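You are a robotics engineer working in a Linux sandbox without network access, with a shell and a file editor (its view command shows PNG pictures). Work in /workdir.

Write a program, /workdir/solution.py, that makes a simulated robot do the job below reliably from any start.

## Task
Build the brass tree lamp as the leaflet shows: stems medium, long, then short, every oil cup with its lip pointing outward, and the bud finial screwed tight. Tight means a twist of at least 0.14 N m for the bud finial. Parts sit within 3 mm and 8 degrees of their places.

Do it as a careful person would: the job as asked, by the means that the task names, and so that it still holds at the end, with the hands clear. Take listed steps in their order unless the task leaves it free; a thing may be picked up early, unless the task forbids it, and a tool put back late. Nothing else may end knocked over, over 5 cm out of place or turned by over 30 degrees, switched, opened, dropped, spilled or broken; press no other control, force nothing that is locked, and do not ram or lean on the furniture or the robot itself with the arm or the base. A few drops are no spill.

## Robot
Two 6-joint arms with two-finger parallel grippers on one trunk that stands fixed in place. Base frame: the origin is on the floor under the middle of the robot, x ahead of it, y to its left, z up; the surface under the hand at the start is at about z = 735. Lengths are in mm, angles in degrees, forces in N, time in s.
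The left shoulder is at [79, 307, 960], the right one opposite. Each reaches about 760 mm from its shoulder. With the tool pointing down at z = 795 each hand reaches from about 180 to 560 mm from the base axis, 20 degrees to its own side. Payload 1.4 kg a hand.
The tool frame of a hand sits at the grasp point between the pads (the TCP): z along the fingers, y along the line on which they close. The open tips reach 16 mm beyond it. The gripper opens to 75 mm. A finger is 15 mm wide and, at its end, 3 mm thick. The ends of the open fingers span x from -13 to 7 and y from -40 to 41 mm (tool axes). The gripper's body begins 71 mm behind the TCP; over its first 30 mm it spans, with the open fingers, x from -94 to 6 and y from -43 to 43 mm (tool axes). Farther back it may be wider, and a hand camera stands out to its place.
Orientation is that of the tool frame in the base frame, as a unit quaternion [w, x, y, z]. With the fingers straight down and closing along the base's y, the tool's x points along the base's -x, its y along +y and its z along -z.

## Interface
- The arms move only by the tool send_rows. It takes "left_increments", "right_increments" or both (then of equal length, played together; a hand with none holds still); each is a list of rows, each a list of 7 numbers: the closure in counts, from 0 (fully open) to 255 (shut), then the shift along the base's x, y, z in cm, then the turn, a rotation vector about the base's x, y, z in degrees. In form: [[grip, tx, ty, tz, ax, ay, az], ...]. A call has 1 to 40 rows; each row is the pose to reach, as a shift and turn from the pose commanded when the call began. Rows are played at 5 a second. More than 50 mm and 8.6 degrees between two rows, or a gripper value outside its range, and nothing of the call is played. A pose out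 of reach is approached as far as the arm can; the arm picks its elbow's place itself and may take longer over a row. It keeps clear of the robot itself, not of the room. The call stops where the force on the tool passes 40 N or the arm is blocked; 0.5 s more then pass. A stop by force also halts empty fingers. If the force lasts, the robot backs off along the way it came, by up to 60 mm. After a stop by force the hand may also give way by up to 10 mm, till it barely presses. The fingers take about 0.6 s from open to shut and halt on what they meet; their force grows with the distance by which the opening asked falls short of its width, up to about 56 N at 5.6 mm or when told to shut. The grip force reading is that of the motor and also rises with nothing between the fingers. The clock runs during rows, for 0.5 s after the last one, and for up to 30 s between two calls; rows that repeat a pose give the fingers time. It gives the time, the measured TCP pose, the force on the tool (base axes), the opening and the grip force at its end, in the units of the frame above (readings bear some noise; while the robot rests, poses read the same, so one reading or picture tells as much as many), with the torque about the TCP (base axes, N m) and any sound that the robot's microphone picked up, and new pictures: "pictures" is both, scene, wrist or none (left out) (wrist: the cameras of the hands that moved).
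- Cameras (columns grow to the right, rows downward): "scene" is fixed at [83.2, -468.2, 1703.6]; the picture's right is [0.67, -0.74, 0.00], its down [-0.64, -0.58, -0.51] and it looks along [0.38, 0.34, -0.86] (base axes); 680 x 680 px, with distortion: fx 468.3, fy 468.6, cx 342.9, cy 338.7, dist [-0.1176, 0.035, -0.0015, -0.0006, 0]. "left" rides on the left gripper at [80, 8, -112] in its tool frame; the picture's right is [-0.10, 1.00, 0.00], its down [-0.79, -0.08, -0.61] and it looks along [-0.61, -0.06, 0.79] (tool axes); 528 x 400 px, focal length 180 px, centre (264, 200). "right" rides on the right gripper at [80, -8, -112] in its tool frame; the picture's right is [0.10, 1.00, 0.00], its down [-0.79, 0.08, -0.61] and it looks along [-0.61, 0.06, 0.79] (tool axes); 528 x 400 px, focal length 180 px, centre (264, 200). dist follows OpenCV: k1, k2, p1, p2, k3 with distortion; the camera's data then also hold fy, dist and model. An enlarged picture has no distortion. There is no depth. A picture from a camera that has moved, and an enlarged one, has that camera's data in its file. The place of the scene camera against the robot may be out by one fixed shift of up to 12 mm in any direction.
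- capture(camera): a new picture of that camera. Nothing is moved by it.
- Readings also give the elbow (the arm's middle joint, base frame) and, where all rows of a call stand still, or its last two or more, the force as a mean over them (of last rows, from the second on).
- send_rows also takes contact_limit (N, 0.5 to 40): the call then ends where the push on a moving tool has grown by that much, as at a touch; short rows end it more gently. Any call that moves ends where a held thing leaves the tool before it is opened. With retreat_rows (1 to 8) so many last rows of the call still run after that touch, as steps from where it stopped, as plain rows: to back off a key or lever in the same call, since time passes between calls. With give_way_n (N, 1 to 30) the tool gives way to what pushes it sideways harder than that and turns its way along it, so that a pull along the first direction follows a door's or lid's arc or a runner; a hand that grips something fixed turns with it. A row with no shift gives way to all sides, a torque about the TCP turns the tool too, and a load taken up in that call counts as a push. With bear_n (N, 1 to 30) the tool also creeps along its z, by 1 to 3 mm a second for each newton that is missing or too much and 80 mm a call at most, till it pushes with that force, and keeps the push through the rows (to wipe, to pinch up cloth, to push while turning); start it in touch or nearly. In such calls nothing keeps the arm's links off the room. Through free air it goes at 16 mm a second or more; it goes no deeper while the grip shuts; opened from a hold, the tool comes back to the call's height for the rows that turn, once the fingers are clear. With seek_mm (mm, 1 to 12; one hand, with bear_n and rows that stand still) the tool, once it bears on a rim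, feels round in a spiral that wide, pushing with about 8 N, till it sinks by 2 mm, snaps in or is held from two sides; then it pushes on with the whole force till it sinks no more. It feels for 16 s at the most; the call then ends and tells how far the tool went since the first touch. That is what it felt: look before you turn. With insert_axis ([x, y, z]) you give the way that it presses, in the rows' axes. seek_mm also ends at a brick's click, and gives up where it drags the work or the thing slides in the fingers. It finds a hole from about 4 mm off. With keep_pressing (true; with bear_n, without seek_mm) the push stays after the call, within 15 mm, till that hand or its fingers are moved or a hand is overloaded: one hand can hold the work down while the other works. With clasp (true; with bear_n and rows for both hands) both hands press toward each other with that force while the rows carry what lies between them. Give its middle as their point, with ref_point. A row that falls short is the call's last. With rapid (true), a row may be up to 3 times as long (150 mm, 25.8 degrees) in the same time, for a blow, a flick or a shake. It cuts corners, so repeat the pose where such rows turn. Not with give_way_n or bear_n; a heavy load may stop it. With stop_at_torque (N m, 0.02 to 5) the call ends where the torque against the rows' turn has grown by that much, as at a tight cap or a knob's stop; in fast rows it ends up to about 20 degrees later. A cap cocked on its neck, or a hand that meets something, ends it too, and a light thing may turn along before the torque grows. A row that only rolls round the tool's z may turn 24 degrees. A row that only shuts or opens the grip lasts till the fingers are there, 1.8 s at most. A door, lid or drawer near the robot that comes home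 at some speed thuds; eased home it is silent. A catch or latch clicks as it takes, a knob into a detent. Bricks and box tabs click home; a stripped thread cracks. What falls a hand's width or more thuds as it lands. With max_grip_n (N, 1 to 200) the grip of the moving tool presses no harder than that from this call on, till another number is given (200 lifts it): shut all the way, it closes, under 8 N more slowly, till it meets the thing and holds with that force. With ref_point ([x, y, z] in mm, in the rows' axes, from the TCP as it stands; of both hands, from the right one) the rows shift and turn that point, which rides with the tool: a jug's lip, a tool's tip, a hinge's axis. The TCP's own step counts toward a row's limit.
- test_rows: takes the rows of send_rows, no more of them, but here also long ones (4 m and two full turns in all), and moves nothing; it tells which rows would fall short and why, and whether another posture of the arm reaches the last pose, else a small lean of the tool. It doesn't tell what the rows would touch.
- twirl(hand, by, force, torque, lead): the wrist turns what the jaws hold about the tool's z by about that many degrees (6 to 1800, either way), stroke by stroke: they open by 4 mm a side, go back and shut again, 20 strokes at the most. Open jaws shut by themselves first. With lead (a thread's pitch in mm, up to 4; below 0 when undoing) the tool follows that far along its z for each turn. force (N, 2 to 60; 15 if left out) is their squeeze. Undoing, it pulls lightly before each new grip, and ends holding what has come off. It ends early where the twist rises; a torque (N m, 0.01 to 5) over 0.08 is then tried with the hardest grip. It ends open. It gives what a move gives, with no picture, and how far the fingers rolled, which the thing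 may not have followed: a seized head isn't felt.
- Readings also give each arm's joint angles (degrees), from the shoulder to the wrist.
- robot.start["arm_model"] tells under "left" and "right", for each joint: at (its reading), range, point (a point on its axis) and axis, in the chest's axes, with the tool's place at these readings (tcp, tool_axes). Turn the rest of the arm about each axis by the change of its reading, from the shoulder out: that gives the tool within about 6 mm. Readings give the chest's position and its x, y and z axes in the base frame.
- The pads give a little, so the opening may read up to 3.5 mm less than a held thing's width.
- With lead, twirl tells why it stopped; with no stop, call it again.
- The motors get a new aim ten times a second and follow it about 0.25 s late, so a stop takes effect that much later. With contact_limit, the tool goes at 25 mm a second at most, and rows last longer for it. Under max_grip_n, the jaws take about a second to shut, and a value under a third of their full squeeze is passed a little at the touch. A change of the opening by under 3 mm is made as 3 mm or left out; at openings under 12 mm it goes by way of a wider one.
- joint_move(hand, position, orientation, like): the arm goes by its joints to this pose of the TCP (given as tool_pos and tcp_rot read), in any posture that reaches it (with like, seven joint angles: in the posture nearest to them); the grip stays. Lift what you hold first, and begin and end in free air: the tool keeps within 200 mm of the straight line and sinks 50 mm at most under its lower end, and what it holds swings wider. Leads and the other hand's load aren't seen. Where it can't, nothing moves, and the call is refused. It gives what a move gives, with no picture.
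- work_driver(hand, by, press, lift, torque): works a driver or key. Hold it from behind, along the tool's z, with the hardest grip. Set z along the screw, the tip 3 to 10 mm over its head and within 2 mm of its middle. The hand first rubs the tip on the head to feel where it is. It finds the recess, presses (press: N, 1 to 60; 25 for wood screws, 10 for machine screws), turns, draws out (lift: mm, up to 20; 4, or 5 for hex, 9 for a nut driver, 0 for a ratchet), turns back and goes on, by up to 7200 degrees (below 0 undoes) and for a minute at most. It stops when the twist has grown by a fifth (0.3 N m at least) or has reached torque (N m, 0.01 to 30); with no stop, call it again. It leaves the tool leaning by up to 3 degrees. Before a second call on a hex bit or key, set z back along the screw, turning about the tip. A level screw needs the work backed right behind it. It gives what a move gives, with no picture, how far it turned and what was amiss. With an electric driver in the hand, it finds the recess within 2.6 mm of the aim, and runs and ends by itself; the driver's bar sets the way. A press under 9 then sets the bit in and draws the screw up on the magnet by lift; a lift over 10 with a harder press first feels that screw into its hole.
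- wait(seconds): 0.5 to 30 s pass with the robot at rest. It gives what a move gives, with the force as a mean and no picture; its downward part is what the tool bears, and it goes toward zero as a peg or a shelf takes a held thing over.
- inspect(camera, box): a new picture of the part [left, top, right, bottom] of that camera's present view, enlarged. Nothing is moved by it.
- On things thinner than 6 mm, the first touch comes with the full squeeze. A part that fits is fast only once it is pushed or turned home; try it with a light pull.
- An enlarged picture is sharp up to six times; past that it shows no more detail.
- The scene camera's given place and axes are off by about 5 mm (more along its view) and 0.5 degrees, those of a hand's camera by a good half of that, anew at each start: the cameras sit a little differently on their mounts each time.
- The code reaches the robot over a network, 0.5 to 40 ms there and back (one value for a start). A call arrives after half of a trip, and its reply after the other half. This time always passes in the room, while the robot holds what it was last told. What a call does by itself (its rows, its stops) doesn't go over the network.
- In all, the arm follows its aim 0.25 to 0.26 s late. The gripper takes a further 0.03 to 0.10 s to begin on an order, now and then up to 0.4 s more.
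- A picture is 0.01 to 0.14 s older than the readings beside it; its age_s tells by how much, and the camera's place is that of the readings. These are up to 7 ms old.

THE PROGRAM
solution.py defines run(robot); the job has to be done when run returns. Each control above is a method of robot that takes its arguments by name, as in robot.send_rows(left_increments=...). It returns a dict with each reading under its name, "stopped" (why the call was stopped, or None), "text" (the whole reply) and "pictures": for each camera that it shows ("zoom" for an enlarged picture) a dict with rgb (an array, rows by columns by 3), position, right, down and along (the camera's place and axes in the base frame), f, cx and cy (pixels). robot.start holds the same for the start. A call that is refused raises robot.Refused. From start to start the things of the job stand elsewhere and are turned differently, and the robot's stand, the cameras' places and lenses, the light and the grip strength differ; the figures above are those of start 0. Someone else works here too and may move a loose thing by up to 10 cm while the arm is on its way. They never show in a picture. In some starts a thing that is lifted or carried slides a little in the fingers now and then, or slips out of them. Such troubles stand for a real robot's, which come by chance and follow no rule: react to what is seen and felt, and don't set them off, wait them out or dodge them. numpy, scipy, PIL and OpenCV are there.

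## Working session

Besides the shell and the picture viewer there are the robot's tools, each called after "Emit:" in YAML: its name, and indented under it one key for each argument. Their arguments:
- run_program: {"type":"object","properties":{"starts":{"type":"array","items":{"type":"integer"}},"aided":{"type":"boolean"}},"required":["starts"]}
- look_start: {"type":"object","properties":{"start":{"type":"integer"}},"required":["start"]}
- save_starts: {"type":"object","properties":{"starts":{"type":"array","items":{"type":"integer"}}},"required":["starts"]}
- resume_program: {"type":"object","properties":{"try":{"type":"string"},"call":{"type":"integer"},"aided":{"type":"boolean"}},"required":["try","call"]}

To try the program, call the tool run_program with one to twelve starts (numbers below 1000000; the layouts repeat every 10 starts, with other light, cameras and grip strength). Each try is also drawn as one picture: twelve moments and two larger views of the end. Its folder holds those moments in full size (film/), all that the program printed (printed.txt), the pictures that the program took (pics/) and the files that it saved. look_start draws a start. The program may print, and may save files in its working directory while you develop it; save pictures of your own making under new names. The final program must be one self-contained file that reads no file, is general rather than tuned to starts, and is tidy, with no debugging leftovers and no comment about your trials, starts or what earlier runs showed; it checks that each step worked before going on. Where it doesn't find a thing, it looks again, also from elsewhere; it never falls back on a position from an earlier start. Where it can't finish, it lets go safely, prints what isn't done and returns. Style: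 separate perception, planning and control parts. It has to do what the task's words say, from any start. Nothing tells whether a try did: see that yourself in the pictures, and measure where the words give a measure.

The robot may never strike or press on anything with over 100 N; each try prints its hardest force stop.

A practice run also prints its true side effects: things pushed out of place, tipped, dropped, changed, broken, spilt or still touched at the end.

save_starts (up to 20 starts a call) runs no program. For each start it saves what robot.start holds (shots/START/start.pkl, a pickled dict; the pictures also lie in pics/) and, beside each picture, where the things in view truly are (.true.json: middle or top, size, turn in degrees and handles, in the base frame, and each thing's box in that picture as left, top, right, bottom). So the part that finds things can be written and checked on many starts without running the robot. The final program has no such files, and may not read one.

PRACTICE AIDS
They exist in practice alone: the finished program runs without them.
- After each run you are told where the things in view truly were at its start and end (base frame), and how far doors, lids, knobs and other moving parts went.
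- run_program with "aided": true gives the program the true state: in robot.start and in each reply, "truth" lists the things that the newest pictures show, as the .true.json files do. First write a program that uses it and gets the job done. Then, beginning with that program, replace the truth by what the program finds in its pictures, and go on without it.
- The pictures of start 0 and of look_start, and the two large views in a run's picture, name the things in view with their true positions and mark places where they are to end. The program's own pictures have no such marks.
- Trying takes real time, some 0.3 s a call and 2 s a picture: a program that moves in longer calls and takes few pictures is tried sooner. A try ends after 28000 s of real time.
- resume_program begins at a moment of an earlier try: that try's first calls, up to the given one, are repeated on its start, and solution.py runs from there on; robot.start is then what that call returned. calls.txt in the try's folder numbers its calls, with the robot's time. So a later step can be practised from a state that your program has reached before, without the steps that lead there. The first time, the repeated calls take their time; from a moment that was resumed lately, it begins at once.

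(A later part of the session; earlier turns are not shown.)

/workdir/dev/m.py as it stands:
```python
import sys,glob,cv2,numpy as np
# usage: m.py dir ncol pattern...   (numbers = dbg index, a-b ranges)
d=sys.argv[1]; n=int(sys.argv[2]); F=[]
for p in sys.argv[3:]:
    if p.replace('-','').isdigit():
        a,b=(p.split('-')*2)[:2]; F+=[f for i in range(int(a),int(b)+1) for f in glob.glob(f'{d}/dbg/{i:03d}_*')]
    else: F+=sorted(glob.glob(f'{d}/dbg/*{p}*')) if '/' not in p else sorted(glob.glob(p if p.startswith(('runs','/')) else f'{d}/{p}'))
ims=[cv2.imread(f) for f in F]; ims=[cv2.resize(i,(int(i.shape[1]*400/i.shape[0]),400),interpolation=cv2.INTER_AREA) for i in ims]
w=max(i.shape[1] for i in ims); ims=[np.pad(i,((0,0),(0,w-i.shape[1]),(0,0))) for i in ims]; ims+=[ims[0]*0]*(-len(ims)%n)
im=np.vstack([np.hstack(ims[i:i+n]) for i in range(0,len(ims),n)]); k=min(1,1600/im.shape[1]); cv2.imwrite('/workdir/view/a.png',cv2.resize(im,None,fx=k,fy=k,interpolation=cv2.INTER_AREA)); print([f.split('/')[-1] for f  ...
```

```bash
cd /workdir; cut -c1-330 runs/016_start1/log.txt
```

```text
[542 749s c1] shut load [  2.17  -0.04 220.43] az 70.0 lag [-0.02 -0.01  0.09 -0.1   0.1   0.1 ] dq [ 0.02 -0.01 -0.01  0.04  0.   -0.08] F [ 2.3 -0.3  1. ] M [ 0.05  0.09 -0.04] w 25.6 [([480.0, -160.0, 994.0], 177.0), ([480.0, -160.0, 863.0], -90.0)] []
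[544 754s c1] cw None load [  0.32   0.42 220.12] az -39.8 lag [ 0.1   0.04  0.26 -1.73  0.48  0.21] dq [ 0.09 -0.46  0.7  -0.27 -0.14 -0.15] F [5.4 2.  4.4] M [-0.22  0.39  0.02] w 25.6 [([480.0, -160.0, 993.0], 68.0), ([480.0, -160.0, 863.0], -90.0)] []
[551 764s c1] shut load [  2.09  -0.21 219.83] az 69.9 lag [ 0.  -0.   0.  -0.1 -0.1 -0.1] dq [-0.01 -0.04  0.09 -0.05 -0.   -0.01] F [ 2.5 -0.6  2.1] M [0.05 0.05 0.01] w 25.6 [([480.0, -160.0, 993.0], 68.0), ([480.0, -160.0, 863.0], -90.0)] []
[552 768s c1] STOPPED stopped in row 13 (right hand): the torque grew by the amount asked; the commanded pose is now the measured one
[553 768s c1] cw stopped in row 13 (right hand): the torque grew by the amount asked; the commanded pose is now the measured one load [ -0.1    0.43 219.51] az -16.5 lag [0. 0. 0. 0. 0. 0.] dq [0. 0. 0. 0. 0. 0.] F [-0.7 -0.2  0.3] M [ 0.12 -0.16 -0.08] w 25.6 [([480.0, -160.0, 993.0], -17.0), ([480.0, -160.0, 863.0], -90.0)] []
[560 777s c1] shut load [  2.62  -0.12 219.93] az 70.7 lag [ 0.04  0.14  0.09  0.1   0.1  -0.  ] dq [-0.02  0.22 -0.36  0.29 -0.1  -0.1 ] F [-2.9 -0.8 -0.3] M [ 0.02 -0.13 -0.05] w 26.6 [([480.0, -160.0, 993.0], -17.0), ([480.0, -160.0, 863.0], -90.0)] []
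[562 778s c1] more load [  2.62  -0.33 219.63] az 70.3 lag [ 0.09 -0.07  1.14  0.12 -0.18 -0.31] dq [-0.09  0.1  -0.1   0.26 -0.34 -1.23] F [-1.2 -0.2  0.2] M [0.03 0.16 0.08] w 26.6 [([480.0, -160.0, 993.0], -17.0), ([480.0, -160.0, 863.0], -90.0)] []
[564 779s c1] more load [  2.63   0.28 219.62] az 69.1 lag [ 0.03 -0.13  1.46  0.13  0.43 -0.31] dq [ 0.02  0.16 -0.19  0.32 -0.32 -1.47] F [-6.1 -1.2 -0.1] M [ 0.03 -0.21  0.14] w 26.6 [([480.0, -160.0, 993.0], -18.0), ([480.0, -160.0, 863.0], -90.0)] []
[566 780s c1] more load [  2.23   0.69 219.71] az 67.9 lag [-0.04 -0.18  1.79 -0.26  0.85 -0.22] dq [ 0.11  0.09 -0.11  0.33 -0.31 -1.72] F [-3.3 -1.4  0.3] M [0.05 0.   0.09] w 26.6 [([480.0, -160.0, 993.0], -19.0), ([480.0, -160.0, 863.0], -90.0)] []
[568 780s c1] more load [  2.35   0.25 219.82] az 66.1 lag [ 0.14 -0.43  1.48 -0.25  0.36 -0.12] dq [ 0.01 -0.36  0.62 -0.31 -0.37 -1.48] F [ 4.2 -0.5  4.5] M [0.08 0.17 0.15] w 26.6 [([480.0, -160.0, 993.0], -21.0), ([480.0, -160.0, 863.0], -90.0)] []
[570 782s c1] more load [  2.38   0.03 219.81] az 65.0 lag [-0.04 -0.31  1.89 -0.14  0.16 -0.13] dq [ 0.02 -0.07  0.13  0.16 -0.35 -1.91] F [-0.3 -0.1  0.1] M [-0.05  0.03  0.14] w 26.6 [([480.0, -160.0, 993.0], -22.0), ([480.0, -160.0, 863.0], -90.0)] []
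[572 782s c1] more load [  2.18   0.43 220.  ] az 63.8 lag [-0.1  -0.35  2.12 -0.33  0.57  0.06] dq [ 0.1  -0.08  0.1   0.21 -0.34 -2.07] F [4.5 0.4 3.1] M [0.05 0.25 0.29] w 26.6 [([480.0, -160.0, 993.0], -23.0), ([480.0, -160.0, 863.0], -90.0)] []
[574 783s c1] more load [  2.28   0.28 219.7 ] az 62.2 lag [-0.26 -0.29  2.   -0.23  0.47 -0.24] dq [ 0.14  0.01  0.01  0.25 -0.16 -1.94] F [-1.5  0.3 -0.5] M [0.01 0.   0.17] w 26.6 [([480.0, -160.0, 993.0], -24.0), ([480.0, -160.0, 863.0], -90.0)] []
[576 784s c1] more load [  2.33   0.35 220.  ] az 60.8 lag [-0.09 -0.46  2.13 -0.23  0.47  0.06] dq [ 0.09 -0.21  0.32 -0.02 -0.34 -2.08] F [2.9 1.1 2.6] M [0.03 0.07 0.16] w 26.3 [([480.0, -160.0, 993.0], -25.0), ([480.0, -160.0, 863.0], -90.0)] []
[578 785s c1] more load [  2.42   1.08 220.09] az 58.9 lag [-0.23 -0.37  1.75 -0.13  1.27  0.15] dq [ 0.24 -0.03  0.01  0.11 -0.1  -1.58] F [3.6 0.2 1.3] M [0.06 0.13 0.16] w 26.3 [([480.0, -160.0, 993.0], -25.0), ([480.0, -160.0, 863.0], -90.0)] []
[580 786s c1] more load [  2.79   0.65 220.08] az 57.2 lag [-0.28 -0.24  1.55  0.26  0.86  0.15] dq [ 0.19  0.17 -0.32  0.32 -0.06 -1.44] F [ 1.4 -1.1  0. ] M [0.02 0.11 0.05] w 26.3 [([480.0, -160.0, 993.0], -25.0), ([480.0, -160.0, 863.0], -90.0)] []
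[582 787s c1] more load [  2.96   0.89 219.58] az 52.7 lag [ 0.21 -0.27  1.01  0.4   0.96 -0.36] dq [ 0.02 -0.09  0.25 -0.29 -0.41 -0.93] F [-6.  -2.   0.5] M [-0.01 -0.16 -0.02] w 25.9 [([480.0, -160.0, 993.0], -25.0), ([480.0, -160.0, 863.0], -90.0)] []
[584 788s c1] more load [  2.74   1.26 219.76] az 48.4 lag [ 0.18 -0.1   0.77  0.21  1.35 -0.17] dq [ 0.08  0.06 -0.03 -0.06 -0.35 -0.62] F [-0.4  0.1 -0.1] M [0.03 0.06 0.03] w 25.6 [([480.0, -160.0, 993.0], -25.0), ([480.0, -160.0, 863.0], -90.0)] []
[586 789s c1] more load [  2.6    0.95 219.86] az 45.9 lag [ 0.13 -0.25  2.24  0.11  0.93 -0.07] dq [ 0.01 -0.    0.03  0.05 -0.76 -2.13] F [3.  0.4 2.7] M [0.05 0.15 0.19] w 25.6 [([480.0, -160.0, 993.0], -26.0), ([480.0, -160.0, 863.0], -90.0)] []
[588 790s c1] more load [  2.66   0.38 219.76] az 41.9 lag [ 0.02 -0.19  2.22  0.18  0.39 -0.17] dq [-0.02  0.05 -0.05  0.13 -0.69 -2.15] F [2.  0.6 1.8] M [ 0.04 -0.05  0.24] w 25.6 [([480.0, -160.0, 993.0], -30.0), ([480.0, -160.0, 863.0], -90.0)] []
[590 791s c1] more load [  2.5    0.52 220.06] az 38.1 lag [-0.12 -0.17  2.48  0.02  0.54  0.13] dq [ 0.04  0.1  -0.19  0.27 -0.66 -2.38] F [-1.  -0.6  0.1] M [ 0.07 -0.06  0.3 ] w 25.6 [([480.0, -160.0, 993.0], -34.0), ([480.0, -160.0, 863.0], -90.0)] []
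[592 792s c2] more load [  2.42   1.04 219.76] az 34.2 lag [-0.22 -0.13  2.54 -0.06  1.08 -0.17] dq [ 0.14  0.16 -0.22  0.24 -0.58 -2.35] F [-2.5 -2.3  0.1] M [0.22 0.01 0.33] w 25.6 [([480.0, -160.0, 993.0], -37.0), ([480.0, -160.0, 863.0], -90.0)] []
[594 793s c2] more load [  2.34   1.13 219.77] az 30.6 lag [-0.2  -0.21  2.89 -0.16  1.11 -0.17] dq [ 0.14  0.02  0.    0.04 -0.71 -2.68] F [-1.7 -2.7  1.8] M [0.26 0.   0.34] w 25.6 [([480.0, -160.0, 993.0], -41.0), ([480.0, -160.0, 863.0], -90.0)] []
[596 794s c2] more load [  2.29   0.62 220.09] az 26.8 lag [-0.14 -0.45  3.19 -0.29  0.54  0.14] dq [ 0.06 -0.35  0.53 -0.4  -0.84 -3.03] F [3.2 0.7 2.2] M [0.05 0.14 0.38] w 25.6 [([480.0, -160.0, 993.0], -44.0), ([480.0, -160.0, 863.0], -90.0)] []
[598 795s c2] more load [  2.24   0.82 220.08] az 23.0 lag [-0.29 -0.13  3.37 -0.25  0.76  0.15] dq [ 0.1   0.05 -0.12  0.14 -0.84 -3.17] F [5.9 0.8 3.1] M [0.26 0.29 0.61] w 25.6 [([480.0, -160.0, 993.0], -47.0), ([480.0, -160.0, 863.0], -91.0)] []
[600 796s c2] more load [  2.19   0.84 219.8 ] az 19.3 lag [-0.38 -0.17  3.68 -0.33  0.78 -0.14] dq [ 0.14 -0.04  0.09 -0.08 -0.85 -3.47] F [ 0.9 -1.1  0.3] M [0.14 0.11 0.49] w 25.6 [([480.0, -160.0, 993.0], -51.0), ([480.0, -160.0, 863.0], -91.0)] []
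[602 797s c2] more load [  2.41  -0.45 219.61] az 15.4 lag [-0.44  0.11  3.7  -0.04 -0.5  -0.32] dq [-0.05  0.21 -0.28  0.25 -0.93 -3.65] F [-5.  -2.6  0.6] M [ 0.09 -0.11  0.5 ] w 25.6 [([480.0, -160.0, 993.0], -53.0), ([480.0, -160.0, 863.0], -91.0)] []
[604 798s c2] more load [  2.82   0.28 220.22] az 11.5 lag [-0.49  0.04  3.83  0.32  0.22  0.29] dq [ 0.05  0.28 -0.5   0.26 -0.87 -3.7 ] F [5.4 0.6 2.9] M [0.04 0.25 0.45] w 25.9 [([480.0, -160.0, 993.0], -54.0), ([480.0, -160.0, 863.0], -91.0)] []
[607 800s c2] open load  az 11.8 lag [-0.18  0.09  0.32  0.2   0.7  -1.  ] dq [ 0.13  0.24 -0.16  0.06  0.07 -0.23] F [ 2.6  0.5 -0.2] M [-0.01  0.03  0.  ] w 44.6 [([480.0, -160.0, 993.0], -54.0), ([480.0, -160.0, 863.0], -91.0)] []
```

```bash
cd /workdir
grep -h "CHECK\|inserted\|SETBACK\|MOVE" runs/012_start{0,3}/log.txt | cut -c1-210 | sed 's/  */ /g'; cat dev/mock.py | head -150
```

```text
[61 110s c45] MOVE medium stem(668,-383 t0) r c38 a=45 wp=45 az=-3 -> (388,-88 t0)
[72 135s c46] SETBACK the medium stem slipped out of the fingers
[78 145s c46] MOVE medium stem(659,-382 t0) r c38 a=39 wp=39 az=-6 -> (388,-88 t0)
[100 172s c47] MOVE medium stem(391,-85 t0) r c19 a=16 wp=16 az=30 -> (400,80 t0)
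[123 196s c48] MOVE medium stem(400,82 t0) r c10 a=57 wp=57 az=45 -> goal
[144 222s c49] inserted 25.8 of 24.0
[154 232s c49] CHECK medium stem 0.71 0.69 [ 0.78 3.48 1.82 -1.26 0.54 -1.53]
[154 232s c50] MOVE four-armed crown(525,133 t0) r c14 a=57 wp=57 az=84 -> goal
[176 266s c51] inserted 25.9 of 24.0
[186 276s c52] CHECK four-armed crown 0.92 0.87 [-0.05 -0.15 -0.46 0.59 -0.13 -1.33]
[186 276s c54] MOVE oil cup(402,207 t0) l c14 a=32 wp=32 az=-6 -> (304,-4 t0)
[208 303s c55] MOVE oil cup(306,-13 t1) r c5 a=16 wp=15 az=79 -> goal
[212 311s c56] SETBACK the oil cup is not where it was
[218 316s c60] MOVE oil cup(306,-10 t0) r c6 a=16 wp=16 az=-240 -> goal
[248 349s c62] inserted 14.3 of 13.0
[255 353s c62] CHECK cup 0.84 0.87 [-1.02 -0.85 -0.3 0. 0.63 2. ] crown [ 0.02 0.72 -0.7 4.45 1.35 1.05]
[255 353s c64] MOVE oil cup(565,266 t0) l c14 a=32 wp=32 az=-33 -> (400,80 t0)
[266 371s c64] SETBACK the oil cup slipped out of the fingers
[272 375s c75] MOVE oil cup(516,75 t0) r c14 a=45 wp=45 az=62 -> (400,80 t0)
[276 394s c76] SETBACK the oil cup is not where it was
[283 405s c82] MOVE oil cup(496,273 t0) l c15 a=-16 wp=16 az=68 -> (304,-4 t0)
[305 438s c83] MOVE oil cup(303,-4 t0) r c5 a=16 wp=16 az=50 -> goal
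[330 474s c85] inserted 11.3 of 13.0
[337 478s c85] CHECK cup 0.87 0.92 [-0.89 -0.77 0.57 -0.9 0.04 1.97] crown [ 0.26 -0.02 0.14 5.07 4.28 0.05]
[337 478s c86] MOVE oil cup(498,354 t0) l c14 a=-16 wp=16 az=-82 -> (400,152 t0)
[359 507s c87] MOVE oil cup(400,150 t0) r c4 a=24 wp=24 az=39 -> goal
[381 538s c88] inserted 13.9 of 13.0
[388 542s c89] CHECK cup 0.79 0.93 [-0.95 -1.05 0.84 2.77 -2.13 0.83] crown [-0.66 -0.04 -0.65 4. 3.19 1.04]
[388 542s c90] MOVE oil cup(395,339 t0) l c14 a=16 wp=16 az=10 -> (304,-4 t0)
[411 571s c92] MOVE oil cup(302,-7 t0) r c4 a=39 wp=39 az=69 -> goal
[433 605s c93] inserted 14.8 of 13.0
[440 609s c93] CHECK cup 0.87 0.94 [-0.5 -0.97 -2.13 1.01 0.4 1.39] crown [ 0.03 -0.06 0.36 3.89 -0.45 -0.33]
[440 609s c93] MOVE long stem(635,-524 t89) r c19 a=-45 wp=45 az=-3 -> (340,-28 t0)
[443 612s c93] SETBACK the long stem needs another grasp
[443 612s c94] MOVE long stem(634,-523 t93) r c26 a=-51 wp=42 az=-3 -> (340,-28 t0)
[466 644s c94] MOVE long stem(341,-26 t0) r c3 a=54 wp=54 az=45 -> goal
[487 672s c95] inserted 25.0 of 24.0
[497 680s c95] CHECK long stem 0.92 0.90 [ 0.18 -0.13 -0.62 0.6 0.71 -2.76]
[497 680s c95] MOVE three-armed crown(420,-494 t0) r c9 a=24 wp=24 az=-3 -> goal
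[518 704s c96] inserted 27.1 of 24.0
[528 712s c96] CHECK three-armed crown 0.91 0.85 [-0.36 -0.1 -0.27 0.59 0.37 -1.35]
[528 712s c97] MOVE oil cup(515,68 t0) r c9 a=32 wp=32 az=65 -> goal
[532 722s c98] SETBACK the oil cup is not where it was
[539 734s c103] MOVE oil cup(515,68 t0) r c10 a=32 wp=32 az=35 -> goal
[543 748s c104] SETBACK the oil cup is not where it was
[61 102s c35] MOVE medium stem(615,-316 t0) r c41 a=45 wp=45 az=-48 -> (388,-88 t0)
[83 130s c36] MOVE medium stem(389,-87 t0) r c19 a=24 wp=24 az=35 -> (388,128 t0)
[95 145s c37] SETBACK the medium stem slipped out of the fingers
[101 150s c38] MOVE medium stem(344,-71 t74) r c5 a=66 wp=8 az=-208 -> goal
[125 180s c39] inserted 24.9 of 24.0
[135 190s c39] CHECK medium stem 0.85 0.86 [-0.03 -2.57 1.83 4.33 -0.32 -0.08]
[136 191s c40] MOVE bud finial(565,-221 t0) r c13 a=45 wp=45 az=7 -> (388,-88 t0)
[159 221s c42] MOVE four-armed crown(506,98 t0) r c13 a=57 wp=57 az=86 -> goal
[180 248s c43] inserted 25.6 of 24.0
[190 258s c43] CHECK four-armed crown 0.93 0.93 [-0.15 -0.3 -1.32 0.65 -0.19 -1.84]
[190 258s c45] MOVE oil cup(381,66 t0) r c6 a=8 wp=8 az=-215 -> goal
[215 301s c47] inserted 13.6 of 13.0
[222 305s c47] CHECK cup 0.91 0.96 [-0.7 -0.23 -2.55 0.45 -0.48 1.78] crown [-0.25 -0.04 -0.06 0.29 5.93 -0.42]
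[222 305s c49] MOVE oil cup(459,213 t0) r c14 a=51 wp=51 az=89 -> goal
[247 345s c51] inserted 13.8 of 13.0
[254 349s c51] CHECK cup 0.88 0.90 [ 0.22 -0.11 -0.19 0.67 1.49 1.49] crown [ 0.4 -0.04 0.91 -2.27 3.84 0.22]
[254 349s c52] MOVE oil cup(543,233 t0) l c13 a=32 wp=32 az=-31 -> (280,-4 t0)
[265 366s c53] SETBACK the oil cup slipped out of the fingers
[271 373s c60] MOVE oil cup(542,235 t0) l c13 a=32 wp=32 az=-28 -> (280,-4 t0)
[293 404s c61] MOVE oil cup(284,-15 t1) r c4 a=24 wp=23 az=-260 -> goal
[315 437s c62] inserted 13.0 of 13.0
[322 441s c63] CHECK cup 0.83 0.95 [-0.21 -1.46 -0.01 0.8 -1.42 1.76] crown [ 0.07 -0.3 -0.19 3.64 1.78 -0.98]
[322 441s c63] MOVE oil cup(360,323 t0) r c9 a=57 wp=57 az=38 -> goal
[326 455s c64] SETBACK the oil cup needs another grasp
[326 455s c65] MOVE oil cup(354,317 t1) l c14 a=-8 wp=9 az=-68 -> (388,56 t0)
[330 466s c65] SETBACK the oil cup needs another grasp
[330 466s c66] MOVE oil cup(359,324 t1) r c8 a=57 wp=57 az=39 -> goal
[334 478s c67] SETBACK the oil cup needs another grasp
[334 478s c67] MOVE oil cup(355,317 t2) l c14 a=-8 wp=10 az=-70 -> (388,56 t0)
[338 490s c68] SETBACK the oil cup needs another grasp
[338 490s c68] MOVE oil cup(359,324 t1) r c8 a=57 wp=57 az=38 -> goal
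[366 529s c71] inserted 9.0 of 13.0
[381 537s c72] inserted 8.5 of 13.0
[390 542s c72] inserted 8.9 of 13.0
[392 544s c72] SETBACK the oil cup does not go into its place
"""Local stand-in for the robot: kinematics with errors + flat renderer. usage: mock.py layout [seed] [move] [slip]"""
import sys,os,runpy,pickle,json,time,traceback
os.environ['OMP_NUM_THREADS']='1'
sys.path.insert(0,'/workdir/dev')
import io,contextlib
with contextlib.redirect_stdout(io.StringIO()):
    from p1 import *
class Refused(Exception): pass
class Mock:
    Refused=Refused
    def __init__(s,layout,seed,flags):
        s.rng=rng=np.random.default_rng(seed); s.flags=flags; st=pickle.load(open(f'/workdir/shots/{layout}/start.pkl','rb')); s.sc=scene_of(layout,rng); s.t=0; s.A={}
        while sum(b.kind is CUP for b in s.sc.loose)<7:
            p=s.sc.parts_board.pose[:3,3]+[rng.uniform(-80,80),rng.uniform(0,140),0]
            if min(norm(b.middle[:2]-p[:2])-b.kind.radius for b in s.sc.loose)>40: s.sc.loose.append(Body.of(CUP,shift(p)@turn('z',rng.uniform(0,360))))
        s.parts=s.sc.loose
        for side in('left','right'):
            a=A(side); a.cmd=pread(side,st); a.mount=invert(a.cmd)@cam_pose(st['pictures'][side]); a.model.mount=nudge(a.mount,rng.normal(size=6)*[.2,.2,.2,2.3,1.5,1.8])
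            a.model._use(rng.normal(size=18)*([.4]*3+[7]*3+[1.7]*6+[0]*6)); a.q=a.model.read_joints(a.cmd); a.open=75.; a.held=None; s.A[side]=a
        s.start={**s.read(),'arm_model':st['arm_model'],'chest position':st['chest position'],'pictures':{k:s.shot(k) for k in s.A},'truth':[]}
    def read(s,stopped=None):
        r={'time':s.t,'stopped':stopped,'text':''}
        for k,a in s.A.items():
            P=a.model.read_pose(a.q); r[k+'_tool_pos']=list(P[:3,3]+s.rng.normal(size=3)*.1); r[k+'_tcp_rot']=list(np.roll(Rotation.from_matrix(P[:3,:3]).as_quat(),1))
            r[k+'_gripper_width']=a.open; r[k+'_contact_force']=list(s.rng.normal(size=3)); r[k+'_moment']=list(s.rng.normal(size=3)*.03); r[k+'_finger_force']=0.
        return r
    def shot(s,side,b=(0,0,528,400)):
        a=s.A[side]; k=528/(b[2]-b[0]); f=179.8*k; c=(np.array([264,200])-b[:2])*k; C=a.model.camera(a.q); im=np.empty((800,1056,3),np.uint8); im[:]=(120,150,190); L=[]
        def add(P,col,bias=0):
            l=apply(invert(C),P)
            if l[:,2].max()<12: return
            if l[:,2].min()<12:
                i,j=np.nonzero((l[:,2]>12)[:,None]&(l[:,2]<=12)[None]); t=((12-l[i,2])/(l[j,2]-l[i,2]))[:,None]; l=np.vstack([l[l[:,2]>12],l[i]*(1-t)+l[j]*t])
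            L.append((norm(l.mean(0))+bias,cv2.convexHull((((c+f*l[:,:2]/l[:,2:])*2-.5)*16).round().astype(np.int32)),col))
        for bd in s.sc.boards: add(apply(bd.pose,bd.pieces[0]),(70,110,75),1e4)
        for bd in [s.sc.foot]+s.parts:
            for p in bd.pieces: add(apply(bd.pose,p),(200,160,50))
        for o in s.A.values():
            T=o.model.tool(o.q)
            for F in finger_poses(o.open):
                for p in FINGER_PIECES: add(apply(T@F,p),(45,45,45),-100*(o is a))
            for p in HAND_PIECES: add(apply(T,p),(45,45,45))
        for _,h,col in sorted(L,key=lambda x:-x[0]): cv2.fillConvexPoly(im,h,col,shift=4)
        R=a.model.read_pose(a.q)@a.mount
        return dict(rgb=cv2.GaussianBlur(cv2.resize(im,(528,400),interpolation=cv2.INTER_AREA),(0,0),.6),f=f,cx=c[0],cy=c[1],position=list(R[:3,3]),right=list(R[:3,0]),down=list(R[:3,1]),along=list(R[:3,2]))
    def capture(s,camera): return {'text':'','pictures':{camera:s.shot(camera)}}
    def inspect(s,camera,box):
        assert 0<=box[0]<box[2]<=528 and 0<=box[1]<box[3]<=400,box
        return {'text':'','pictures':{'zoom':s.shot(camera,np.array(box))}}
    def wait(s,seconds): s.t+=seconds; return s.read()
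    def settle(s,b):
        P=b.pose
        if b.kind.reversible and P[2,2]<-.7: P=P@shift(b.kind.middle)@turn('y',180)@shift(-b.kind.middle)
        foot=s.sc.foot.pose[:3,3]; up=aligned(P,UP)
        if norm(P[:2,3]-foot[:2])<4 and tilt_of(P)<10:
            z=786+sum(o.kind.height for o in s.parts if o is not b and norm(o.pose[:2,3]-foot[:2])<1)
            if b.kind is FINIAL: z=max(z,min(P[2,3],978))
            print('   MOCK on rod',b.kind.name,'off',P[:3,3]-[*foot[:2],z],'tilt %.1f yaw %.0f'%(tilt_of(P),bearing(P[:3,0]))); b.pose=make_pose(up[:3,:3],[*foot[:2],z]); return
        for o in s.parts:
            for S in sockets_of(o):
                if b.kind is CUP and norm(S[:2,3]-P[:2,3])<4: print('   MOCK in socket',twist_between(S,P)); b.pose=make_pose(up[:3,:3],S[:3,3]); return
        if tilt_of(P)<20: P=up
        dz=s.sc.support(b.middle)-apply(P,b.kind.corners)[:,2].min(); b.pose=shift(0,0,dz)@P; print('   MOCK set down',b.kind.name,b.middle,'fall %.1f'%-dz)
    def send_rows(s,pictures=None,**kw):
        (key,rows),=[(k,v) for k,v in kw.items() if k.endswith('increments')]; a=s.A[key.split('_')[0]]; assert 1<=len(rows)<=40; c0=prev=a.cmd; stopped=None
        for r in rows:
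            assert 0<=r[0]<=255; P=nudge(c0,np.r_[r[4:],np.array(r[1:4])*10]); t=twist_between(prev,P); assert norm(t[:3])<=8.6 and norm(t[3:])<=50,t; prev=P
            q=a.model.read_joints(P); assert a.model.leeway(q)>-1.5,q; a.q=q; T=a.model.tool(q); want=75*(1-r[0]/255); s.t+=.2
            if a.held:
                a.held.pose=T@a.inh
                if want>a.open: b=a.held; a.held=None; s.settle(b)
                elif 'slip' in s.flags and s.rng.random()<.02: a.inh=nudge(a.inh,s.rng.normal(size=6)*[0,4,0,2,0,2]); print('   MOCK slide')
                elif 'drop' in s.flags and s.rng.random()<.004: b=a.held; a.held=None; print('   MOCK DROP'); s.settle(b); stopped='the held thing left the tool'; a.open=0; break
            if not a.held:
                for b in s.parts if want<a.open else []:
                    l=apply(invert(T)@b.pose,b.kind.corners if b.kind is not CUP and not b.kind.reach else np.vstack(b.pieces[:2] if b.kind.reach else b.pieces[:-1])); m=(l[:,2]<16)&(l[:,0]<7)&(l[:,2]>-20)&(l[:,0]>-20)
                    g=apply(invert(T)@b.pose,np.array([[0,0,b.kind.grip_height],b.kind.middle]))
                    if norm((g-GRIP_POINT)*[1,.6,1]).min()<7 and want<np.ptp(l[m,1]):
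                        print('   MOCK grip',b.kind.name,g[0]-GRIP_POINT); a.held=b; a.inh=shift(0,-(l[m,1].max()+l[m,1].min())/2,0)@invert(T)@b.pose; want=np.ptp(l[m,1])-.5; break
                a.open=want
            sc=copy.copy(s.sc); sc.loose=[b for b in s.parts if b is not a.held and norm(apply(invert(T),b.middle[None])[0]-GRIP_POINT)>18]
            c=sc.obstacles().clearance(a.model.shells(q[None],a.open))[0]
            if c<0.3: print('   MOCK COLLISION %.1f'%c,a.side,T[:3,3])
            if 'move' in s.flags:
                for b in s.parts:
                    if 130<norm(b.middle-T[:3,3])<170 and b.middle[2]<780 and not hasattr(b,'mv'):
                        b.mv=1
                        for _ in range(20*(s.rng.random()<.3)):
                            p=b.middle+heading(s.rng.uniform(0,360))*s.rng.uniform(40,100)
                            if 330<p[0]<600 and abs(s.sc.edge_distance(p))>20 and p[1]<s.sc.parts_board.pose[1,3]+150 and min(norm(o.points[:,:2]-p[:2]).min() for o in s.parts+[s.sc.foot] if o is not b)>b.kind.radius+10: b.pose=shift(p-b.middle)@b.pose; print('   MOCK MOVED'); s.settle(b); break
        a.cmd=prev; s.t+=.5; a.q=a.q+s.rng.normal(size=6)*.06
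        if a.held: a.held.pose=a.model.tool(a.q)@a.inh
        return s.read(stopped)
if __name__=='__main__':
    os.chdir('/workdir'); m=Mock(int(sys.argv[1]),int(sys.argv[2]) if len(sys.argv)>2 else 0,sys.argv[3:]); d='/tmp/mock'+sys.argv[1]; os.system(f'rm -rf {d}; mkdir -p {d}'); os.chdir(d)
    runpy.run_path('/workdir/solution.py')['run'](m); print('mock time',m.t,'cpu',time.process_time())
```

```bash
cd /workdir && grep -n "failed_grasps" runs/012_start3/solution.py; diff runs/012_start3/solution.py dev/sol.py | head -80; sed -n '/^\[322 /,/^\[366 /p' runs/012_start3/log.txt | cut -c1-170 | sed 's/  */ /g' | head -60
```

```text
915:        self.failed_grasps = []
1170:        for failed in scene.failed_grasps:
1772:                self.scene.failed_grasps.append(move.part.pose @ move.grasp)
1352c1352
<             stopped = self.reply["stopped"]
---
>             stopped = self.reply["stopped"] or ("out of reach" if "out of reach" in self.reply["text"] else None)
1354c1354
<             if self.held and self.opening < 10:
---
>             if self.held and (self.opening < 10 or "left the tool" in (stopped or "")):
1389a1390,1392
>     def shift_aim(self, twist, speed):
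>         return self.aim_at(nudge(self.model.tool(self.aim), twist), speed)
> 
1393c1396
<         self.aim_at(shift(way) @ self.model.tool(self.aim), speed)
---
>         self.shift_aim(np.r_[0, 0, 0, way], speed)
1854c1857,1859
<             builder.aim_at(nudge(builder.model.tool(builder.aim), twist_between(builder.tool, goal @ invert(builder.in_hand))), 40)
---
>             step = error * (0.6 if tolerance else 1.0)
>             step[5] *= not tolerance or abs(error[5]) > 3
>             builder.shift_aim(twist_between(builder.tool, nudge(builder.load.pose, step) @ invert(builder.in_hand)), 15)
2026c2031
<             extra=[l for l in r['text'].split('\n') if not l.startswith(('time:','left','right','chest','stopped'))]
---
>             extra=[l for l in r['text'].split('\n') if not l.startswith(('time:','left_','right_','chest','stopped')) and 'joints allow' not in l]
2092,2102d2096
< 
< def screw_on(self):
<     f=self.fitting; p=f.place_over_rod(); f.approach(self.scene.foot,p); f.line_up(self.scene.foot,p); self.place=p; checkpoint(self,'finial over rod'); raise SystemExit
< Assembly.screw_on=screw_on
< def run(robot):
<     A=Assembly(Spy(robot))
<     if os.getcwd()[-1] in '18': Scene.cups_on=lambda s,c:[]
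<     try: A.build()
<     except SystemExit: pass
<     except Exception:
<         import traceback; log(traceback.format_exc()); print(traceback.format_exc()[-300:])
[322 441s c63] CHECK cup 0.83 0.95 [-0.21 -1.46 -0.01 0.8 -1.42 1.76] crown [ 0.07 -0.3 -0.19 3.64 1.78 -0.98]
[322 441s c63] ==== CKPT filling the four-armed crown with cups
[322 441s c63] MOVE oil cup(360,323 t0) r c9 a=57 wp=57 az=38 -> goal
[325 455s c63] fit learn_posture [0. 0. 0.] [0. 0. 0. 0. 0. 0.]
[326 455s c64] look oil cup 0.60 [ 0.73 0.91 -76.53 -6.01 -6. 9.78]
[326 455s c64] SETBACK the oil cup needs another grasp
[326 455s c64] ==== CKPT filling the four-armed crown with cups
[326 455s c65] MOVE oil cup(354,317 t1) l c14 a=-8 wp=9 az=-68 -> (388,56 t0)
[329 466s c65] fit learn_posture [0.2 0.88 0. ] [-0.09 -0.27 0.17 0.18 -2.3 2.29]
[330 466s c65] look oil cup 0.82 [-0.1 -1.34 77.13 4.82 6.64 -7.71]
[330 466s c65] SETBACK the oil cup needs another grasp
[330 466s c65] ==== CKPT filling the four-armed crown with cups
[330 466s c66] MOVE oil cup(359,324 t1) r c8 a=57 wp=57 az=39 -> goal
[333 478s c66] fit learn_posture [0. 0. 0.] [0. 0. 0. 0. 0. 0.]
[334 478s c67] look oil cup 0.59 [ 0.32 2.02 -79.09 -4.01 -5.98 8.17]
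[334 478s c67] SETBACK the oil cup needs another grasp
[334 478s c67] ==== CKPT filling the four-armed crown with cups
[334 478s c67] MOVE oil cup(355,317 t2) l c14 a=-8 wp=10 az=-70 -> (388,56 t0)
[337 490s c68] fit learn_posture [0.38 0.93 0. ] [-0.15 -0.14 0.15 -0.46 -3.13 2.29]
[338 490s c68] look oil cup 0.77 [ 0.37 -2. 78.34 4.16 6.15 -7.84]
[338 490s c68] SETBACK the oil cup needs another grasp
[338 490s c68] ==== CKPT filling the four-armed crown with cups
[338 490s c68] MOVE oil cup(359,324 t1) r c8 a=57 wp=57 az=38 -> goal
[341 502s c69] fit learn_posture [0. 0. 0.] [0. 0. 0. 0. 0. 0.]
[342 502s c69] look oil cup 0.78 [-0.01 -0.05 1.97 -5.07 -6.5 6.61]
[344 504s c69] look oil cup 0.69 [ 0.11 0.07 3.1 -3.98 -4.55 1.34]
[347 509s c69] gripped oil cup width 40.7 of 41.0 [-0.31 -0.04 0.15 -1.53 -0.24 -2.19]
[349 511s c70] in hand oil cup 0.56 [ 5.5 0.73 -3.86 3.26 -3.86 -3.89] width 40.7
[351 516s c70] in hand oil cup 0.59 [-1.68 0.33 -1.96 0.47 1.82 -0.3 ] width 40.7
[355 523s c70] sight 0.51 0.84 [-0.58 -0.15 0.08 0.28 0.19 -0.51]
[355 523s c70] line up [ 0.38 -1.55 -0.58 -1.39 1.93 -5.74] base [ 0.79 -1.46 -0. -1.58 2.86 1.1 ]
[358 524s c71] sight 0.48 0.83 [ 0.08 0.92 -0.77 0.02 -0.09 0.44]
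[358 524s c71] line up [ 0.59 -0.86 -0.51 -1.04 0.34 -0.4 ] base [ 0.8 -1.31 -0.05 -1.74 3.52 0.82]
[361 525s c71] sight 0.49 0.81 [ 0.79 0.81 0.11 -0.42 -0.08 0.97]
[361 525s c71] line up [-0.28 -0.76 0.61 -1.33 0.42 0.99] base [ 0.74 -0.98 0.03 -2.31 3.59 0.87]
[364 526s c71] sight 0.51 0.84 [-0.66 -0.32 -0.01 -0. 0.16 -0.07]
[364 526s c71] line up [-0.22 0.55 0.01 -1.13 -0.38 -0.12] base [ 0.82 -1. -0. -2.81 3.61 1.03]
[366 529s c71] inserted 9.0 of 13.0
```

```bash
cd /workdir && cat dev/ld.py dev/w4.py; sed -n '/^\[266 /,/^\[283 /p;/^\[528 /,$p' runs/012_start0/log.txt | cut -c1-150 | sed 's/  */ /g' | head -50; ls runs/012_start0/ck
```

```text
import sys,io,contextlib,glob,os
sys.path.insert(0,'/workdir/dev')
src=open('/workdir/dev/sol.py').read(); exec(compile(src,'sol.py','exec'))
import json
def cam_pose(c): return make_pose(Rotation.from_matrix(np.array([c['right'],c['down'],c['along']]).T).as_matrix(),c['position'])
class FakeRobot:
    start={'right_tool_pos':0}
def state(run,n=None):
    f=sorted(glob.glob(run+'/ck/*.pkl'),key=lambda f:int(os.path.basename(f)[:-4]))[0] if n is None else f'{run}/ck/{n}.pkl'
    return restore(FakeRobot(),f)
def calls(run):
    out={}; f=open(run+'/calls.pkl','rb')
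    try:
        while 1: c=pickle.load(f); out[c[0]]=c[1:]
    except EOFError: return out
def pic(A,f,side=None,opening=75.,spread=FIXED):
    c=json.load(open(f[:-4]+'.json')); P=cam_pose(c)
    arm=A.shop.builder if (side or ('left' if 'left' in f else 'right'))=='right' else A.shop.helper
    q=arm.model.read_joints(P@invert(arm.read_mount))
    p=Picture(cv2.imread(f)[...,::-1].copy(),c['f'],(c['cx']-.5,c['cy']-.5),Body([],arm.model.camera(q),spread),[i for i in hand_shells(arm.model.tool(q),opening) if i[1] is not CAMERA],A.scene.ledges); p.joints=q; p.arm=arm
    return p
from ld import *
S=pickle.load(open('/tmp/cups.pkl','rb')); rng=np.random.default_rng(0)
for rgb,f,c,e,P,n in S:
    p=Picture(rgb,f,c,Body([],e)); o=[]
    for k in range(4):
        b=Body.of(CUP,nudge(P,np.r_[0,0,rng.uniform(-180,180),rng.uniform(-11,11,2),rng.normal()*2])); s=measured(p,b,15,resting_spread(P,2),any_turn=True); t=twist_between(P,s.pose); o.append('%.2f yaw %.1f d %.1f|'%(s.match,t[2],norm(t[3:])))
    print(n[-14:],*o)
[266 371s c64] STOPPED stopped in row 8 (left hand): the held thing left the tool; the commanded pose is now the measured one
[266 371s c64] SETBACK the oil cup slipped out of the fingers
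[266 371s c64] ==== CKPT filling the four-armed crown with cups
[268 373s c64] fit learn_posture [0.79 0.94 0.91] [ 0.45 -0.16 0.5 -5.82 -2.05 -1.64]
[271 375s c64] fit learn_posture [0.19 0.9 0. ] [ 0.07 0.38 -0.68 -3.53 -0.27 -1.2 ]
[272 375s c73] found oil cup [516.36 74.57 758.59] tilt 0 yaw 62 match 0.69
[272 375s c75] MOVE oil cup(516,75 t0) r c14 a=45 wp=45 az=62 -> (400,80 t0)
[275 394s c75] fit learn_posture [0. 0.9 0. ] [-0.47 -0.07 -1. -3.35 -2.31 0.11]
[276 394s c76] look oil cup 0.41 [ 0.04 -0.12 17.07 -0.79 -7.63 -11.26]
[276 394s c76] SETBACK the oil cup is not where it was
[276 394s c76] ==== CKPT filling the four-armed crown with cups
[279 402s c76] fit learn_posture [0.74 0.95 0.77] [ 0.26 0.01 0.03 -2.78 1.1 0.47]
[282 405s c76] fit learn_posture [0.85 0.93 0.93] [0.06 0.26 0.29 1.71 2.35 0.99]
[283 405s c81] found oil cup [514.87 67.96 756.48] tilt 0 yaw 65 match 0.78
[528 712s c96] CHECK three-armed crown 0.91 0.85 [-0.36 -0.1 -0.27 0.59 0.37 -1.35]
[528 712s c96] ==== CKPT filling the three-armed crown with cups
[528 712s c97] MOVE oil cup(515,68 t0) r c9 a=32 wp=32 az=65 -> goal
[531 722s c97] fit learn_posture [0. 0.92 0. ] [-0.49 -0.15 -0.75 -4.26 -0.63 0.83]
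[532 722s c98] look oil cup 0.49 [ 0.11 -0.03 3.07 2.22 -1.29 -9.75]
[532 722s c98] SETBACK the oil cup is not where it was
[532 722s c98] ==== CKPT filling the three-armed crown with cups
[535 731s c98] fit learn_posture [0.83 0. 0.84] [ 0.15 0.03 0.24 0.14 -1.28 -1.13]
[538 734s c98] fit learn_posture [0.9 0.89 0.93] [-0.08 0.29 0.33 2.44 2.93 0.71]
[539 734s c103] found oil cup [515. 67.9 756.5] tilt 0 yaw 65 match 0.79
[539 734s c103] MOVE oil cup(515,68 t0) r c10 a=32 wp=32 az=35 -> goal
[542 748s c103] fit learn_posture [0. 0.93 0. ] [-0.55 -0.18 -0.61 -3.42 0.01 -0.07]
[543 748s c104] look oil cup 0.45 [-0.04 -0. -6.24 0.56 -0.5 -9.41]
[543 748s c104] SETBACK the oil cup is not where it was
[543 748s c104] Traceback (most recent call last):
 File "solution.py", line 2099, in run
 try: A.build()
 ~~~~~~~^^
 File "solution.py", line 1993, in build
 self.go_on()
 ~~~~~~~~~~^^
 File "solution.py", line 2002, in go_on
 step[1]()
 ~~~~~~~^^
 File "solution.py", line 1969, in hang_cup
 self.handling.fetch(cups, costs)
 ~~~~~~~~~~~~~~~~~~~^^^^^^^^^^^^^
 File "solution.py", line 1770, in fetch
 self.take(move)
 ~~~~~~~~~^^^^^^
 File "solution.py", line 1698, in take
 self.look_at(arm, part, 15)
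 ~~~~~~~~~~~~^^^^^^^^^^^^^^^
 File "solution.py", line 1671, in look_at
 raise Setback(f"the {part.kind.name} is not where it was")
<run_path>.Setback: the oil cup is not where it was
154.pkl
186.pkl
212.pkl
255.pkl
266.pkl
276.pkl
337.pkl
388.pkl
440.pkl
443.pkl
497.pkl
528.pkl
532.pkl
61.pkl
72.pkl
```

```bash
cd /workdir && ls runs/012_start0/dbg | grep -E "_(272|276|283|532|539|543)_"; ls runs/012_start0/pics | grep -E "^(2[678][0-9]|53[0-9])_.*png"; python3 dev/m.py runs/012_start0 2 _272_find _276_look _283_find _532_look
```

```text
141_272_find.jpg
142_272_find.jpg
144_276_look_at.jpg
145_276_look_at.jpg
146_276_look_at.jpg
147_276_look_at.jpg
148_276_look_at.jpg
149_276_look_at.jpg
152_283_find.jpg
153_283_find.jpg
274_532_look_at.jpg
275_532_look_at.jpg
276_532_look_at.jpg
277_532_look_at.jpg
278_532_look_at.jpg
279_532_look_at.jpg
282_539_find.jpg
283_539_find.jpg
285_543_look_at.jpg
286_543_look_at.jpg
287_543_look_at.jpg
288_543_look_at.jpg
289_543_look_at.jpg
290_543_look_at.jpg
262_zoom.png
265_zoom.png
266_zoom.png
268_zoom.png
269_zoom.png
271_zoom.png
272_zoom.png
274_zoom.png
275_zoom.png
277_zoom.png
278_zoom.png
281_zoom.png
283_zoom.png
287_zoom.png
288_zoom.png
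532_zoom.png
535_zoom.png
538_zoom.png
['141_272_find.jpg', '142_272_find.jpg', '144_276_look_at.jpg', '145_276_look_at.jpg', '146_276_look_at.jpg', '147_276_look_at.jpg', '148_276_look_at.jpg', '149_276_look_at.jpg', '152_283_find.jpg', '153_283_find.jpg', '274_532_look_at.jpg', '275_532_look_at.jpg', '276_532_look_at.jpg', '277_532_look_at.jpg', '278_532_look_at.jpg', '279_532_look_at.jpg']
```

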